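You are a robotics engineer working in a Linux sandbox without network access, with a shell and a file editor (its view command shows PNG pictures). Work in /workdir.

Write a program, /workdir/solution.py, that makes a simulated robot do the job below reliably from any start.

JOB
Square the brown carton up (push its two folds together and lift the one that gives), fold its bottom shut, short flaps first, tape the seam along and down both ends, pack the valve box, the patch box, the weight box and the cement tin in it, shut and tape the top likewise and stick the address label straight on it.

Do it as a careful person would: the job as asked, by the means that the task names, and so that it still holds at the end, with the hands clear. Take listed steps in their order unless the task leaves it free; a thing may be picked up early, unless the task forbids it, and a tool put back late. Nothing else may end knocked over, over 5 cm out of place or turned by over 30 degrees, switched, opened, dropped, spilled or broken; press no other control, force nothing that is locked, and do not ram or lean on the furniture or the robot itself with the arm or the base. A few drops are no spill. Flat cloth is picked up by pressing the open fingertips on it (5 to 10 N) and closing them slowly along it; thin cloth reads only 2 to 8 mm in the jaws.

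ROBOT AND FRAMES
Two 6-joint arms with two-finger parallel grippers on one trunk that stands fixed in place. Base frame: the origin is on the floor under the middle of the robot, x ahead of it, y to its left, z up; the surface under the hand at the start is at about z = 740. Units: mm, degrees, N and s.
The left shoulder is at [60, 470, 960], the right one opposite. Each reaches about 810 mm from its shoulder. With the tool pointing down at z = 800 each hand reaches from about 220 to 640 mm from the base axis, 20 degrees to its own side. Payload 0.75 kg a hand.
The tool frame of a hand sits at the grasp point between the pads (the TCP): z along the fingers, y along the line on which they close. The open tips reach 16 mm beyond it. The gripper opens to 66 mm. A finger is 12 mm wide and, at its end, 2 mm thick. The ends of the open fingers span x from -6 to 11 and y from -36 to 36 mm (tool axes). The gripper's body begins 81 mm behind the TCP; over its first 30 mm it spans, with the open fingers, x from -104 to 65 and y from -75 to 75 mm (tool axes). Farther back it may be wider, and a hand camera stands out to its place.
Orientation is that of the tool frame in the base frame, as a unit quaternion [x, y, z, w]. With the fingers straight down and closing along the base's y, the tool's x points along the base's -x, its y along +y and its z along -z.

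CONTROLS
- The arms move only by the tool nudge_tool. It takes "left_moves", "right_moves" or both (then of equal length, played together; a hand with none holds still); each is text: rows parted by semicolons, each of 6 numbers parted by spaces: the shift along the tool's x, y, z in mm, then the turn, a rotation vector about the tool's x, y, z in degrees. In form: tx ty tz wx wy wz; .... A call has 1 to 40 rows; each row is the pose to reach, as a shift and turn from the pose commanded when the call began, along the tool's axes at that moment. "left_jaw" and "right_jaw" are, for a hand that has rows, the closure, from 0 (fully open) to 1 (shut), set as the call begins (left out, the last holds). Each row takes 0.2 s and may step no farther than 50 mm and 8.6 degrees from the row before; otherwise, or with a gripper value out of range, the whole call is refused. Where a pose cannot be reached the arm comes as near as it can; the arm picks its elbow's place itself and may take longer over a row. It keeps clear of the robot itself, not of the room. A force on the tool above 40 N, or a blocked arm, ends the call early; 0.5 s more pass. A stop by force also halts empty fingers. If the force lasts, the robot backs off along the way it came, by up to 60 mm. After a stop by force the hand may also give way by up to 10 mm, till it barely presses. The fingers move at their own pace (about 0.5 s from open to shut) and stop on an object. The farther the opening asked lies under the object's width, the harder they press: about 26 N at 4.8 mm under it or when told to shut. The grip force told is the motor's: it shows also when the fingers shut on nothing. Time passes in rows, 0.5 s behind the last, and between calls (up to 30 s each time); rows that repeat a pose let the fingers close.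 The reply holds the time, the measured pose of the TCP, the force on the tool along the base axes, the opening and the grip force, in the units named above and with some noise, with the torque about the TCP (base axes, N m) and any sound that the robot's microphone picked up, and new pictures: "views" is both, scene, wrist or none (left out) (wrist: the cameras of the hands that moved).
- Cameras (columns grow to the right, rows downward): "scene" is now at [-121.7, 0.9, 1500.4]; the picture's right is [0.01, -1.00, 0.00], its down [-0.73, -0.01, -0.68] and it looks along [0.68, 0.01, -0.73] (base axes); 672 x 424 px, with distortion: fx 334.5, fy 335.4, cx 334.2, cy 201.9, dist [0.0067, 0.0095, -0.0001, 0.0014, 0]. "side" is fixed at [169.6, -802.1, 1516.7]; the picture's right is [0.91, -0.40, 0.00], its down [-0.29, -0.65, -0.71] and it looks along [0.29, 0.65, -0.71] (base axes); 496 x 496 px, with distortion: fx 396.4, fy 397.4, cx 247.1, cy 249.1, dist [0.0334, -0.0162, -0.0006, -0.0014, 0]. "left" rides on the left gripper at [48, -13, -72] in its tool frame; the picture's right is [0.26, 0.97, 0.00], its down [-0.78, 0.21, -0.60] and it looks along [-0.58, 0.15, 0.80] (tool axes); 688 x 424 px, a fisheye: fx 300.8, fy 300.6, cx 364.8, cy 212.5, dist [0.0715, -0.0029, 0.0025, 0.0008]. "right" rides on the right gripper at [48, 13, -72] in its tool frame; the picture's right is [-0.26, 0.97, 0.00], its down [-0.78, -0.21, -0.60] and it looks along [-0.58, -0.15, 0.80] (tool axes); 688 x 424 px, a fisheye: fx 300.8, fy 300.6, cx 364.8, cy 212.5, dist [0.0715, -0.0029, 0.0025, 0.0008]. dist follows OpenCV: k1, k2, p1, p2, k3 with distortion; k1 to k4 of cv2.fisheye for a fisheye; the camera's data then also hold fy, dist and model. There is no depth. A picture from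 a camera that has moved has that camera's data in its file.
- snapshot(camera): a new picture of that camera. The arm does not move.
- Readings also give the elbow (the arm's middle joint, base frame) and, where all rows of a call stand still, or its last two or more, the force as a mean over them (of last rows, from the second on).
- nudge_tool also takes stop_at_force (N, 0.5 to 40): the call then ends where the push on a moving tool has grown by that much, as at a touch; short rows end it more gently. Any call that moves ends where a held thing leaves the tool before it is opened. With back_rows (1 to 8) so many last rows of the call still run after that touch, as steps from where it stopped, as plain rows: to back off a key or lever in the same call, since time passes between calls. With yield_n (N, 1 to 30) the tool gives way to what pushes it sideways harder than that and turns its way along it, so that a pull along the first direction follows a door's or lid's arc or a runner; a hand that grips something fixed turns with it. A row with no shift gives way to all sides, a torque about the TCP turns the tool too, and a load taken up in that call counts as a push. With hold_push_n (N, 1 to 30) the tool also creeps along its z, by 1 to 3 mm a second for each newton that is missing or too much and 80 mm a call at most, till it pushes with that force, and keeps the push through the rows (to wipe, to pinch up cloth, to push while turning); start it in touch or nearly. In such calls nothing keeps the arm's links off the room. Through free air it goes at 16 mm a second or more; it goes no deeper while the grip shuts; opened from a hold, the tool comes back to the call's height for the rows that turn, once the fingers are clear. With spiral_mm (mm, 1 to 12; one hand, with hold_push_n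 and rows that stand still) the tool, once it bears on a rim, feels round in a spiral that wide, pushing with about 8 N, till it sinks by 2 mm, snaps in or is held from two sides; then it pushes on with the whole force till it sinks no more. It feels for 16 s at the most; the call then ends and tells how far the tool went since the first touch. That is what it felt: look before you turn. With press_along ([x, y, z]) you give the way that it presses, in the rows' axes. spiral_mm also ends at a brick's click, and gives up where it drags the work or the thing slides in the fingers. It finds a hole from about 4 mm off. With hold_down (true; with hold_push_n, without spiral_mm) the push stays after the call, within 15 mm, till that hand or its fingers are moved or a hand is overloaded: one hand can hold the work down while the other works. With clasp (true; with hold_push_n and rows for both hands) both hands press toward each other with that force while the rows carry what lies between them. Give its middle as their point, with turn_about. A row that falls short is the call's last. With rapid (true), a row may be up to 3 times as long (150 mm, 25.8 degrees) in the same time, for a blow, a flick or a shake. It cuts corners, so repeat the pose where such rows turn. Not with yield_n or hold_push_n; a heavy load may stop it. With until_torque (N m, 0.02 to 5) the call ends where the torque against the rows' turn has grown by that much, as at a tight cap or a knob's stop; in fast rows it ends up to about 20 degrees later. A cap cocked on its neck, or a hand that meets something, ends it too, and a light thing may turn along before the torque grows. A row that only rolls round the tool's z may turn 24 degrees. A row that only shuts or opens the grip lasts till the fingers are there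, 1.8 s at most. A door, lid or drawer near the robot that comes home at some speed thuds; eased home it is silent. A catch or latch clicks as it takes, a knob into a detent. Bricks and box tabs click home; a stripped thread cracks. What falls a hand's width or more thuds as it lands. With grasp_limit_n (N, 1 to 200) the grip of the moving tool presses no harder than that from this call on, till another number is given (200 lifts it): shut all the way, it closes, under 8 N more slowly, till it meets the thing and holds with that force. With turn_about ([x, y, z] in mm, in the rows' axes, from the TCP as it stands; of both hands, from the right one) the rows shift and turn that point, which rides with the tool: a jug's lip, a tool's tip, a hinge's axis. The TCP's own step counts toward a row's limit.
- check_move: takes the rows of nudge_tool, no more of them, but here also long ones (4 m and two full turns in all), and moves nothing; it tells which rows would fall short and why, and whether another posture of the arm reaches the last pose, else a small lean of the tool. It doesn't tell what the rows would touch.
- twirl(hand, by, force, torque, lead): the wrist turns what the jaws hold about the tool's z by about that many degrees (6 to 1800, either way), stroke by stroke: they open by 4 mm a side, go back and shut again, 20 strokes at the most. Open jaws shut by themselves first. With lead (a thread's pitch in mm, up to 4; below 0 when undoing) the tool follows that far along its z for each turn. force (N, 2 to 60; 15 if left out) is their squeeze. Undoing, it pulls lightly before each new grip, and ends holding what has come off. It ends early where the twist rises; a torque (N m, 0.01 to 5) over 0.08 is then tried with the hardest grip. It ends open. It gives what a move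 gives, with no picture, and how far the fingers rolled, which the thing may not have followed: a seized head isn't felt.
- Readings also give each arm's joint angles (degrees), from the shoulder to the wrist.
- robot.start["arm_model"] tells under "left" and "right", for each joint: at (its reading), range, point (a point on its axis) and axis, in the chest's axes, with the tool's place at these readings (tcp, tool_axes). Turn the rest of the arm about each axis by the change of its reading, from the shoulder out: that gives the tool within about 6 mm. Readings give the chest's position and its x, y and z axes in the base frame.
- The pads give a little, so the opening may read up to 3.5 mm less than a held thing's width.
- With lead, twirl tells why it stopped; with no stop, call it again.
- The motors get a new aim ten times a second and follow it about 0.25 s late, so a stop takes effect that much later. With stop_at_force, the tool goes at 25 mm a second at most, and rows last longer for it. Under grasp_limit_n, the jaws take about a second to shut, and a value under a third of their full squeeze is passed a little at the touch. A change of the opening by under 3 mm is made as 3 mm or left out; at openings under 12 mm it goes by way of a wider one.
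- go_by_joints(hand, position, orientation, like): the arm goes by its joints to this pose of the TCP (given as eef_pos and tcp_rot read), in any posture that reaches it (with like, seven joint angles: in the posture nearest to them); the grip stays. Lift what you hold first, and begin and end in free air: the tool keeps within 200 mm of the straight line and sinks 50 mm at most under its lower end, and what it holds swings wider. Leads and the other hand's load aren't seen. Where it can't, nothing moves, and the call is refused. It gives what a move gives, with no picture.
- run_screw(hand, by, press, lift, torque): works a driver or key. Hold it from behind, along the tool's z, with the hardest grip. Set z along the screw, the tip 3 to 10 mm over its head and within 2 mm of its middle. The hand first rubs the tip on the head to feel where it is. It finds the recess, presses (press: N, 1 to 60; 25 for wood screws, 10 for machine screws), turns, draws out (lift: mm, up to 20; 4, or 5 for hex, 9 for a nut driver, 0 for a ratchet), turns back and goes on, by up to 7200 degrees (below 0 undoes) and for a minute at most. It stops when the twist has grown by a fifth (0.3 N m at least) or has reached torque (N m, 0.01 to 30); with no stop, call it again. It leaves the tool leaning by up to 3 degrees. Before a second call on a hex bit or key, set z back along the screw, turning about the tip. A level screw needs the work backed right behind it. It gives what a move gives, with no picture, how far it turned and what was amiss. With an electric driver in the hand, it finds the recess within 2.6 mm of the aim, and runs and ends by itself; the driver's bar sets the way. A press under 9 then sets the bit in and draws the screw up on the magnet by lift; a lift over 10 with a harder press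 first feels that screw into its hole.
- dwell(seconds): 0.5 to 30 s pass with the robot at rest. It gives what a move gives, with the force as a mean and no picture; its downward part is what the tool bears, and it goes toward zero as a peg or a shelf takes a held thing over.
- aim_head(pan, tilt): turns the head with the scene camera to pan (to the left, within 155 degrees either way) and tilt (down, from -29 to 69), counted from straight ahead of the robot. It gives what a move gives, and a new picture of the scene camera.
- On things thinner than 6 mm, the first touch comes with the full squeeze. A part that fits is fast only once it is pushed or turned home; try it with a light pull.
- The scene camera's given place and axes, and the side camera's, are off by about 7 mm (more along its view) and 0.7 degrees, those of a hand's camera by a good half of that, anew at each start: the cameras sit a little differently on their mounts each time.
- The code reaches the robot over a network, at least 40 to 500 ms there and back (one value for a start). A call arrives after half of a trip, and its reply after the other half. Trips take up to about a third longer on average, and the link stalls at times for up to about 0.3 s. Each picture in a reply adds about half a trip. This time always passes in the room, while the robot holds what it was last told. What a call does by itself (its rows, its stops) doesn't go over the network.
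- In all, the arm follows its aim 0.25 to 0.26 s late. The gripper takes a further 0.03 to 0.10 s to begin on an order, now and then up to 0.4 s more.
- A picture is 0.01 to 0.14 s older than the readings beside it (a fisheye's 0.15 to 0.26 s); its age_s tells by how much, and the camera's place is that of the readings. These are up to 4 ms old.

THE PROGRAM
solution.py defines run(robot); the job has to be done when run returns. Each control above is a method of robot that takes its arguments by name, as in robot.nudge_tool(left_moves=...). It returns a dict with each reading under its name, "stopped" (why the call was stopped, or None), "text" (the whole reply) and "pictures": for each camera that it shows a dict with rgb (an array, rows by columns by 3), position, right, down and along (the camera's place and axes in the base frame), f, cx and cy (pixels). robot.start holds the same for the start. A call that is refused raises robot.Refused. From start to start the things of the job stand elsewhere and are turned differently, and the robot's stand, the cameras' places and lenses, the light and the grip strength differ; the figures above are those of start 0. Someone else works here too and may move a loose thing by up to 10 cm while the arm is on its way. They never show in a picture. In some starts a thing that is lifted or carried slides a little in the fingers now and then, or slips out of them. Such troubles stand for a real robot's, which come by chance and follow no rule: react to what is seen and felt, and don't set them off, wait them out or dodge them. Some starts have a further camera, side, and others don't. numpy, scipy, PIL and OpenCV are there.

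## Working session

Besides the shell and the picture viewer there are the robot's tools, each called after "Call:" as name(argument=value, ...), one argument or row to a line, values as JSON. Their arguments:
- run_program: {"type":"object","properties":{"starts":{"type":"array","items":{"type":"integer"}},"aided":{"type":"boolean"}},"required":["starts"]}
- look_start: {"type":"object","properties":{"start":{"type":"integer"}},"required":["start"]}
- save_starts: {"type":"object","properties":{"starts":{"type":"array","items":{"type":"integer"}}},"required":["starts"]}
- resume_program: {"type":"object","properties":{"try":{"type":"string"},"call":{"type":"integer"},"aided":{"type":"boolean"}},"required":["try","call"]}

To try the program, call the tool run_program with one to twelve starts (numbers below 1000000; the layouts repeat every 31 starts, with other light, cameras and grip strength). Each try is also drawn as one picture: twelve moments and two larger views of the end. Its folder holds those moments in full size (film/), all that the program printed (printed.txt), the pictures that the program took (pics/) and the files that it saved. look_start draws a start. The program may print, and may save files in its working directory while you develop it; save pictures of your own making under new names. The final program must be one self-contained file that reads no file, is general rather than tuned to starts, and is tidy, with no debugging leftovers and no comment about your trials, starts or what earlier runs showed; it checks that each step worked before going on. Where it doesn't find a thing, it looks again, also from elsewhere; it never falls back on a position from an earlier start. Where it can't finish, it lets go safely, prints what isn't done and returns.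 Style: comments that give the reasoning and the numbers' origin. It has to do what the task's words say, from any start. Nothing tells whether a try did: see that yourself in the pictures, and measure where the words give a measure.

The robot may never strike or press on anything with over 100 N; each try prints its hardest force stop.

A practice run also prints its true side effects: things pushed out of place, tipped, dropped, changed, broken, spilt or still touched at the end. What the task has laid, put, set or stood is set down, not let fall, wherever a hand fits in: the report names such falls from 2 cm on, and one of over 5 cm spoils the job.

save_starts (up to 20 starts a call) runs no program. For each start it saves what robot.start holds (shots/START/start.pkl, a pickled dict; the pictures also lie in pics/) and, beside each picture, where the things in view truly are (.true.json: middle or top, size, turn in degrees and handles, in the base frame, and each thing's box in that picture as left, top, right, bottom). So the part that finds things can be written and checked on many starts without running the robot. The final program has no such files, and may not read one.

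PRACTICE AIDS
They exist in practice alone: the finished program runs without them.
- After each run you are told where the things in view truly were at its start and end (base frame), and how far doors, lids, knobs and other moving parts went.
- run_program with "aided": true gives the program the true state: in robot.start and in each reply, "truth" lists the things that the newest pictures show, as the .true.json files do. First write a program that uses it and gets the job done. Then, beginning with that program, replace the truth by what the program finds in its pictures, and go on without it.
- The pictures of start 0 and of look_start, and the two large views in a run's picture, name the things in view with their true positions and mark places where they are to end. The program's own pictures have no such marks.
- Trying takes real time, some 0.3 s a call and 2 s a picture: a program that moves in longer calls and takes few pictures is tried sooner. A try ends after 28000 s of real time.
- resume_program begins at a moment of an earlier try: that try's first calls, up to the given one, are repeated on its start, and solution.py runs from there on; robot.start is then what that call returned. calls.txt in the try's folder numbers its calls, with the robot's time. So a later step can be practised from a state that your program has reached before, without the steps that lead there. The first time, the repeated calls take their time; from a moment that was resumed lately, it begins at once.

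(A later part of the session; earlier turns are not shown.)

View /workdir/v/a.png

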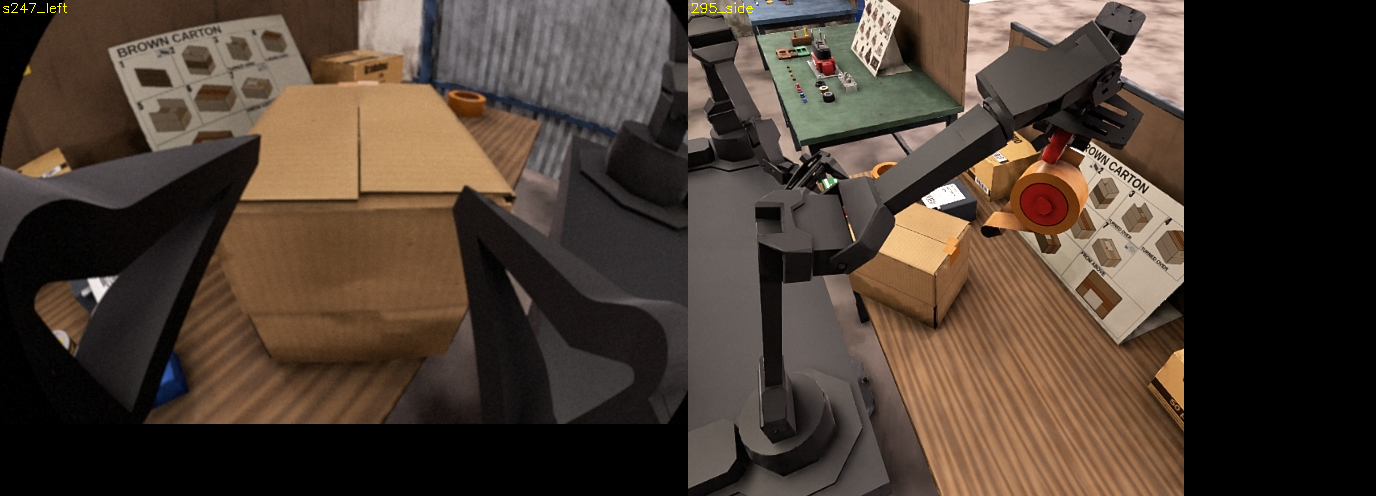

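```bash
cd /workdir && ls && wc -l src/*
```

```text
an1.py
an10.py
an11.py
an2.py
an3.py
an4.py
an5.py
an6.py
an7.py
an8.py
an9.py
base.py
build.py
calib.py
cam.py
cur
dev.py
devtail.py
dry.py
exp0.py
exp1.py
exp10.py
exp11.py
exp12.py
exp13.py
exp14.py
exp15.py
exp16.py
exp17.py
exp18.py
exp19.py
exp2.py
exp20.py
exp21.py
exp22.py
exp23.py
exp24.py
exp25.py
exp26.py
exp27.py
exp3.py
exp4.py
exp5.py
exp6.py
exp7.py
exp8.py
exp9.py
feas.py
kin.py
last.sh
lay.py
log.txt
lt.py
mk.py
mock.py
mont.py
pics
runs
s1.py
s2.py
shots
solution.py
src
start0
t0.py
t1.py
t10.py
t11.py
t12.py
t13.py
t14.py
t2.py
t3.py
t4.py
t5.py
t6.py
t7.py
t8.py
t9.py
v
x1.py
x2.py
x3.py
xb.py
  220 src/a_geometry.py
  287 src/b_view.py
  265 src/c_robot.py
  132 src/d_things.py
  175 src/e_room.py
  143 src/f_moves.py
  443 src/g_job.py
 1665 total
```

```bash
cd /workdir && cat src/a_geometry.py src/c_robot.py
```

```text
import itertools
import math
import re

import cv2
import numpy as np
from scipy import ndimage
from scipy.optimize import least_squares
from scipy.spatial.transform import Rotation

L, R = "left", "right"
X, Y, Z = np.eye(3)
TABLE = 740.0


class Trouble(Exception):
    """A step did not do what it should."""


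# ---------------------------------------------------------------- geometry (mm, degrees, 4 x 4 poses)

def vec(*a):
    return np.array(a, float)


def norm(v):
    return float(np.linalg.norm(v))


def unit(v):
    return np.asarray(v, float) / norm(v)


def sin(deg):
    return math.sin(math.radians(deg))


def cos(deg):
    return math.cos(math.radians(deg))


def wrap(a, period=360.0):
    return (a + period / 2) % period - period / 2


def rot(axis, deg):
    x, y, z = unit(axis)
    c, s = cos(deg), sin(deg)
    k = 1 - c
    return np.array([[c + x * x * k, x * y * k - z * s, x * z * k + y * s],
                     [x * y * k + z * s, c + y * y * k, y * z * k - x * s],
                     [x * z * k - y * s, y * z * k + x * s, c + z * z * k]])


def rotv(v):
    return rot(v, norm(v)) if norm(v) > 1e-9 else np.eye(3)


def logr(m):
    return np.degrees(Rotation.from_matrix(m).as_rotvec())


def pose(p=(0, 0, 0), r=None):
    t = np.eye(4)
    t[:3, 3] = p
    if r is not None:
        t[:3, :3] = r
    return t


def level(x, y, yaw, z=TABLE):
    return pose((x, y, z), rot(Z, yaw))


def yaw_of(t):
    return math.degrees(math.atan2(t[1, 0], t[0, 0]))


def inv(t):
    return pose(-t[:3, :3].T @ t[:3, 3], t[:3, :3].T)


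def at(t, p):
    return np.asarray(p, float) @ t[:3, :3].T + t[:3, 3]


def shifted(t, d):
    return pose(t[:3, 3] + d, t[:3, :3])


def backed(t, mm):
    """The tool drawn back along its own axis."""
    return shifted(t, -mm * t[:3, 2])


def axes(z, y=None, x=None):
    """The turn whose z is given and whose y (or x) lies as near to the given one as it can."""
    z = unit(z)
    y = np.cross(z, x) if y is None else y
    y = unit(y - z * np.dot(y, z))
    return np.column_stack([np.cross(y, z), y, z])


def lean(deg, way):
    """Straight down, leant by deg toward the level direction way."""
    return -Z * cos(deg) + unit(way) * sin(deg)


def blend(a, b, s):
    return pose(a[:3, 3] * (1 - s) + b[:3, 3] * s, a[:3, :3] @ rotv(s * logr(a[:3, :3].T @ b[:3, :3])))


def gap(a, b):
    turn = math.degrees(math.acos(min(1.0, max(-1.0, (np.sum(a[:3, :3] * b[:3, :3]) - 1) / 2))))
    return norm(a[:3, 3] - b[:3, 3]), turn


def between(a, b, mm=30, deg=6):
    """Poses after a up to b, in steps no longer than mm and deg."""
    d, r = gap(a, b)
    n = max(1, math.ceil(max(d / mm, r / deg) - 1e-6))
    return [blend(a, b, (k + 1) / n) for k in range(n)]


def chain(poses, mm=30, deg=6):
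    return [poses[0]] + [t for a, b in zip(poses, poses[1:]) for t in between(a, b, mm, deg)]


def grid(*ranges):
    return np.array(list(itertools.product(*ranges)), float)


def block(xs, ys, zs):
    return grid(xs, ys, zs)


def ring(x, y, radius, heights, n=16):
    return np.array([(x + radius * cos(360 * k / n), y + radius * sin(360 * k / n), z) for z in heights for k in range(n)])


# ---------------------------------------------------------------- the arm
# Link lengths and joint ranges are those of robot.start["arm_model"]; the third of its seven joints is fixed.

SHOULDER = {L: vec(60, 470, 960), R: vec(60, -470, 960)}
MIRROR = {L: -1.0, R: 1.0}
UPPER_ARM, FOREARM, WRIST = vec(59.55, 0, 300), 300.0, 199.7
Q_LO, Q_HI = vec(-175, -104, 2, -175, -105, -175), vec(175, 70, 178, 175, 126, 175)
# What each joint's reading lacks of its true angle; the calibration fills this in.
ZERO = {L: np.zeros(6), R: np.zeros(6)}


def links(hand, q):
    """Elbow, wrist and tool pose."""
    m = MIRROR[hand]
    r2 = rot(Z, m * q[0]) @ rot(Y, q[1])
    r3 = r2 @ rot(Y, q[2])
    elbow = SHOULDER[hand] + r2 @ UPPER_ARM
    wrist = elbow + r3[:, 2] * FOREARM
    r6 = r3 @ rot(Z, m * q[3]) @ rot(Y, q[4]) @ rot(Z, m * q[5])
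    return elbow, wrist, pose(wrist + r6[:, 2] * WRIST, r6)


def fk(hand, q):
    return links(hand, q)[2]


def slack_of_joints(hand, q):
    """Degrees left to the nearest end of a joint's range. A nearly straight elbow counts as an end too."""
    return min(np.min(q - Q_LO - ZERO[hand]), np.min(Q_HI + ZERO[hand] - q), q[2] - 18)


def postures(hand, t):
    """The sets of joint angles (elbow up, wrist bent either way) that put the tool at t."""
    m = MIRROR[hand]
    w = t[:3, 3] - WRIST * t[:3, 2] - SHOULDER[hand]
    upper = norm(UPPER_ARM)
    c = (w @ w - upper ** 2 - FOREARM ** 2) / (2 * upper * FOREARM)
    if abs(c) > 1:
        return []
    bend, knee = math.acos(c), math.atan2(UPPER_ARM[0], UPPER_ARM[2])
    q1 = math.degrees(math.atan2(w[1], w[0]))
    q2 = math.degrees(math.atan2(math.hypot(w[0], w[1]), w[2]) - knee
                      - math.atan2(FOREARM * math.sin(bend), upper + FOREARM * math.cos(bend)))
    q3 = math.degrees(bend + knee)
    r = (rot(Z, q1) @ rot(Y, q2 + q3)).T @ t[:3, :3]
    found = []
    for s in (1, -1):
        q5 = s * math.degrees(math.acos(min(1.0, max(-1.0, r[2, 2]))))
        q4 = math.degrees(math.atan2(s * r[1, 2], s * r[0, 2]))
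        q6 = math.degrees(math.atan2(s * r[2, 1], -s * r[2, 0]))
        found.append(vec(m * q1, q2, q3, m * q4, q5, m * q6))
    return [q for q in found if slack_of_joints(hand, q) > -4]


def ik(hand, t, near):
    return min(postures(hand, t), key=lambda q: np.abs(q - near)[3:].sum(), default=None)


def follow(hand, poses, q):
    """Joint angles along the poses from q on, or None where the arm would have to jump."""
    path = []
    for t in poses:
        before, q = q, ik(hand, t, q)
        if q is None or np.abs(q - before).max() > 45:
            return None
        path.append(q)
    return path


def ways(hand, poses):
    """(joint slack, first joint angles) for each posture that carries through all the poses."""
    poses = chain(poses, 50, 8)
    paths = filter(None, (follow(hand, poses, q) for q in postures(hand, poses[0])))
    # Within 10 degrees of a straight wrist, small turns of the tool swing the forearm's roll about.
    return [(min(min(slack_of_joints(hand, q), abs(q[4]) - 6) for q in path), path[0]) for path in paths]


def ease(hand, poses):
    """The joint slack of the best way through the poses; below 0, there is none."""
    return max((slack for slack, _ in ways(hand, poses)), default=-99.0)


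# ---------------------------------------------------------------- self-calibration
# The wrists' readings are off by degrees and the cameras sit a little askew. Both stay so for the whole job,
# so they are found once: the rays to a feature that two pictures share have to meet.

# Hand poses for it (x, y off the middle, z, lean ahead, lean inward, roll), varied so that every joint turns.
# The bench lies to the right, so the middle is at y = -60.
SURVEY = ((330, 330, 960, 0.0, 0.0, -60), (450, 340, 930, 0.6, 0.1, 0), (460, 200, 1000, 0.5, 0.9, 60),
          (300, 170, 930, 0.1, 0.7, -50), (380, 150, 1010, 0.0, 0.3, 40), (500, 280, 980, 0.9, 0.4, -40),
          (300, 360, 900, 0.3, 0.7, 70), (400, 260, 900, -0.1, 0.0, 10))
# Unknowns, with the spreads that the robot's description gives: joints and camera mount of each arm, head camera.
ARM_SPREAD = [0.7] * 3 + [4.0] * 3 + [4.0] * 3 + [0.3] * 3
SPREAD = np.array(ARM_SPREAD + ARM_SPREAD + [6.0] * 3 + [0.6] * 3)
FIRST = {L: 0, R: 12, "scene": 24}


def survey_pose(hand, k):
    x, y, z, ahead, inward, roll = SURVEY[k]
    m = MIRROR[hand]
    return pose((x, -m * y - 60, z), axes(vec(ahead, m * inward, -1), Y) @ rot(Z, m * roll))


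def true_camera(errors, name, given, q):
    e = errors[FIRST[name]:]
    if name == "scene":
        return given @ pose(e[:3], rotv(e[3:6]))
    return fk(name, q + e[:6]) @ inv(fk(name, q)) @ given @ pose(e[6:9], rotv(e[9:12]))


def shared_features(views):
    """For features seen in two pictures: the pictures' numbers and the rays in the cameras' axes."""
    sift = cv2.SIFT_create(1500, contrastThreshold=0.02)
    found = []
    for view in views:
        points, words = sift.detectAndCompute(cv2.cvtColor(view.rgb, cv2.COLOR_RGB2GRAY), None)
        found.append((view.ray([p.pt for p in points]) @ view.pose[:3, :3], words))
    shared = []
    for i, j in itertools.combinations(range(len(views)), 2):
        pairs = [a for a, b in cv2.BFMatcher().knnMatch(found[i][1], found[j][1], k=2) if a.distance < 0.75 * b.distance]
        a, b = found[i][0][[p.queryIdx for p in pairs]], found[j][0][[p.trainIdx for p in pairs]]
        # A feature that stays put in the picture is on the hand itself.
        keep = (a[:, 2] > 0.3) & (b[:, 2] > 0.3) & (np.linalg.norm(a - b, axis=1) > 0.01)
        a, b = a[keep], b[keep]
        if len(a) >= 15:
            agree = cv2.findEssentialMat(a[:, :2] / a[:, 2:], b[:, :2] / b[:, 2:], np.eye(3), cv2.RANSAC, 0.999, 0.004)[1]
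            keep = [] if agree is None else np.flatnonzero(agree.ravel())
            if len(keep) >= 12:
                shared += [(i, j, a[k], b[k]) for k in keep[::1 + len(keep) // 80]]
    if len(shared) < 500:
        raise Trouble("too few features to calibrate by")
    return [np.array(column) for column in zip(*shared)]


def calibrate(shots):
    """shots: (camera, view as given, joint readings). Returns the errors and the median miss in pixels."""
    first, second, rays_a, rays_b = shared_features([view for _, view, _ in shots])

    def misses(errors):
        c = np.array([true_camera(errors, name, view.pose, q) for name, view, q in shots])
        a = np.einsum("nij,nj->ni", c[first, :3, :3], rays_a)
        b = np.einsum("nij,nj->ni", c[second, :3, :3], rays_b)
        base = c[second, :3, 3] - c[first, :3, 3]
        na, nb = np.cross(base, a), np.cross(base, b)
        return 300 * np.sum(na * b, 1) / np.sqrt(np.sum(na * na + nb * nb, 1))

    errors = np.zeros(len(SPREAD))
    # False matches count for less and less.
    for scale, bound in ((8.0, np.arcsinh), (4.0, np.tanh), (1.0, np.tanh)):
        errors = least_squares(lambda e: np.r_[scale * bound(misses(e) / scale), 0.7 * e / SPREAD], errors, max_nfev=20).x
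    return errors, float(np.median(np.abs(misses(errors))))


# ---------------------------------------------------------------- the robot

OPEN = 66.0
TIP = 16.0      # the fingertips reach this far beyond the TCP
# The hand cameras' nominal places; only used to aim them.
CAMERA = {hand: pose((48, 13 * m, -72), axes((-0.58, -0.15 * m, 0.80), vec(-0.78, -0.21 * m, -0.60))) for hand, m in MIRROR.items()}


def tips(point, along, mount):
    """The tool pose with its fingertips at point, its fingers along a direction and its wide mount toward another."""
    r = axes(along, x=-np.asarray(mount, float))
    return pose(np.asarray(point, float) - TIP * r[:, 2], r)


def eye_at(hand, eye, target, down):
    """The tool pose whose camera is at eye and looks at target."""
    return pose(eye, axes(np.subtract(target, eye), np.asarray(down, float))) @ inv(CAMERA[hand])


def softness(hand, q):
    """Per joint: how far it sags, and by how much friction holds it back (degrees, fitted to readings of free moves)."""
    elbow, wrist, tool = links(hand, q)
    shoulder, out = SHOULDER[hand], rot(Z, MIRROR[hand] * q[0])[:, 0]
    masses = (elbow + wrist) / 2 + wrist + 110 * tool[:3, 2]
    on_shoulder = ((shoulder + elbow) / 2 + masses - 3 * shoulder) @ out / 1000
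    on_elbow = (masses - 2 * elbow) @ out / 1000
    return vec(0, 1.55 * on_shoulder, 0.7 * on_elbow, 0, 0, 0), vec(0.2, 0.62 + 0.5 * abs(on_shoulder), 0.46, 0.3, 0.3, 0.3)


class Arm:
    """aim is the true pose that is wanted; told is what the controller got, with sag, friction and errors allowed for."""

    def __init__(self, hand):
        self.hand = hand
        self.side, self.bias = np.zeros(6), np.zeros(6)
        self.jaw, self.load = OPEN, None
        self.q = self.pose = self.read = self.aim = self.told = self.force = self.width = None

    def take(self, reply):
        h = self.hand
        self.read = pose(reply[h + "_eef_pos"], Rotation.from_quat(reply[h + "_tcp_rot"]).as_matrix())
        self.q = np.delete(np.array(reply[h + "_joint angles"], float), 2) + ZERO[h]
        self.pose = fk(h, self.q)
        self.force, self.width = np.array(reply[h + "_ft_force"], float), reply[h + "_grip_width"]

    def halt(self):
        self.aim, self.told, self.bias = self.pose.copy(), self.read.copy(), np.zeros(6)

    def aimed_joints(self):
        q = ik(self.hand, self.aim, self.q)
        return self.q if q is None else q

    def order(self, q, before):
        """The joint readings to ask for, so that the arm gets from before to q."""
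        self.side = np.clip(self.side + (q - before) / 0.15, -1, 1)
        self.bias = self.bias * np.exp(-np.abs(q - before).max() / 40)
        sag, friction = softness(self.hand, q)
        return q - ZERO[self.hand] - sag + self.side * friction + self.bias


class Bot:
    def __init__(self, robot):
        self.robot = robot
        self.arm = {hand: Arm(hand) for hand in (L, R)}
        self.errors = np.zeros(len(SPREAD))
        self.casts = {}
        self.reply, self.heard = None, []
        self.take(robot.start)
        for arm in self.arm.values():
            arm.halt()

    def take(self, reply):
        self.reply = reply
        self.heard += re.findall(r"\w+", " ".join(re.findall(r"heard:(.*)", reply.get("text", ""))))
        for arm in self.arm.values():
            if arm.hand + "_eef_pos" in reply:
                arm.take(reply)
            # After any stop the controller holds both arms where they are.
            if reply.get("stopped"):
                arm.halt()

    def call(self, control, **arguments):
        try:
            self.take(getattr(self.robot, control)(**arguments))
        except self.robot.Refused as refusal:
            raise Trouble(f"{control} was refused: {refusal}") from None
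        if self.reply.get("stopped"):
            raise Trouble(f"a move was stopped: {self.reply['stopped']}")

    def jump(self, hand, q):
        """Goes by the joints: the only way to bend the wrist the other way."""
        arm = self.arm[hand]
        order = arm.order(q, arm.q)
        told = fk(hand, order)
        self.call("go_by_joints", hand=hand, position=told[:3, 3].tolist(), like=np.insert(order, 2, 0).tolist(),
                  orientation=Rotation.from_matrix(told[:3, :3]).as_quat().tolist())
        arm.aim, arm.told = fk(hand, q), told

    def send(self, paths, jaws=None, rest=0, **options):
        """Plays the hands' poses together, one a row, and then rests for some rows. jaws: openings in mm."""
        count = max(map(len, paths.values())) + rest
        paths = {hand: (list(path) + [path[-1]] * count)[:count] for hand, path in paths.items()}
        orders = {}
        for hand, path in paths.items():
            arm = self.arm[hand]
            first = arm.aimed_joints()
            joints = follow(hand, path, first)
            if joints is None:
                raise Trouble(f"the {hand} arm can't reach {path[-1][:3, 3].round()}")
            orders[hand] = [arm.told] + [fk(hand, arm.order(q, before)) for before, q in zip([first] + joints, joints)]
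        for hand, opening in (jaws or {}).items():
            self.arm[hand].jaw = opening
            options[hand + "_jaw"] = float(np.clip(1 - opening / OPEN, 0, 1))
        rows = []
        for k in range(count):
            parts = max(len(between(order[k], order[k + 1], 49, 8.4)) for order in orders.values())
            rows += [(k, {hand: blend(order[k], order[k + 1], (i + 1) / parts) for hand, order in orders.items()}) for i in range(parts)]
        for begin in range(0, len(rows), 40):
            batch = rows[begin:begin + 40]
            for hand in paths:
                arm = self.arm[hand]
                steps = [inv(arm.told) @ row[hand] for _, row in batch]
                options[hand + "_moves"] = ";".join(" ".join(f"{v:.3f}" for v in (*t[:3, 3], *logr(t[:3, :3]))) for t in steps)
                arm.told, arm.aim = batch[-1][1][hand], paths[hand][batch[-1][0]]
            self.call("nudge_tool", **options)

    def move(self, goals, mm=30, deg=6, **options):
        """Straight lines to a pose, or through a list of them; the hands pass their corners together."""
        goals = {hand: [self.arm[hand].aim] + (goal if isinstance(goal, list) else [goal]) for hand, goal in goals.items()}
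        paths = {hand: [] for hand in goals}
        for k in range(1, max(map(len, goals.values()))):
            legs = {hand: (goal[min(k, len(goal)) - 1], goal[min(k, len(goal) - 1)]) for hand, goal in goals.items()}
            count = max(len(between(a, b, mm, deg)) for a, b in legs.values())
            for hand, (a, b) in legs.items():
                paths[hand] += [blend(a, b, (i + 1) / count) for i in range(count)]
        self.send(paths, **options)

    def shift(self, shifts, **options):
        self.move({hand: shifted(self.arm[hand].aim, d) for hand, d in shifts.items()}, **options)

    def settle(self, *hands):
        """Makes up for what friction has left. Only for hands in free air: in touch it would press."""
        for hand in hands:
            arm = self.arm[hand]
            miss = arm.aimed_joints() - arm.q
            off = np.abs(miss) > 0.12
            arm.bias = arm.bias + miss * (off & (miss * arm.side > 0))
            arm.side = np.where(off, np.sign(miss), arm.side)
        self.send({hand: [self.arm[hand].aim] for hand in hands}, rest=1)

    def grip(self, jaws, rows=4, **options):
        self.send({hand: [self.arm[hand].aim] * rows for hand in jaws}, jaws, **options)

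    def raw_view(self, camera):
        self.call("snapshot", camera=camera)
        return View(self.reply["pictures"][camera])

    def see(self, camera="scene"):
        view = self.raw_view(camera)
        view.pose = true_camera(self.errors, camera, view.pose, self.arm[camera].q - ZERO[camera] if camera in self.arm else None)
        view.tone = view.tone - self.casts[camera]
        return view

    def survey(self):
        for hand, arm in self.arm.items():
            # At the start the controller's aim is not where the hand has sagged to; a joint move sets it anew.
            self.jump(hand, arm.q)
        self.call("aim_head", pan=-8, tilt=52)
        shots = []
        for k in range(len(SURVEY)):
            self.send({hand: joint_line(hand, arm.aimed_joints(), ik(hand, survey_pose(hand, k), arm.q))
                       for hand, arm in self.arm.items()}, rest=2)
            shots += [(hand, self.raw_view(hand), arm.q) for hand, arm in self.arm.items()]
            if k == 1:
                shots.append(("scene", self.raw_view("scene"), None))
        self.errors, miss = calibrate(shots)
        if miss > 1.0:
            raise Trouble("the cameras' pictures don't agree")
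        for hand, arm in self.arm.items():
            zero, aimed = self.errors[FIRST[hand]:][:6], arm.aimed_joints()
            ZERO[hand], arm.q, arm.aim = zero, arm.q + zero, fk(hand, aimed + zero)
            arm.pose = fk(hand, arm.q)
        for name, view, q in shots:
            view.pose = true_camera(self.errors, name, view.pose, q)
        self.casts = {camera: colour_cast([view for name, view, _ in shots if name == camera]) for camera in FIRST}


def joint_line(hand, a, b):
    """The tool's poses while the joints go evenly from a to b, a row apart."""
    fine = [fk(hand, a + (b - a) * k / 12) for k in range(13)]
    count = max(1, math.ceil(12 * max(max(d / 42, r / 7.5) for d, r in map(gap, fine, fine[1:]))), math.ceil(np.abs(b - a).max() / 12))
    return [fk(hand, a + (b - a) * (k + 1) / count) for k in range(count)]
```

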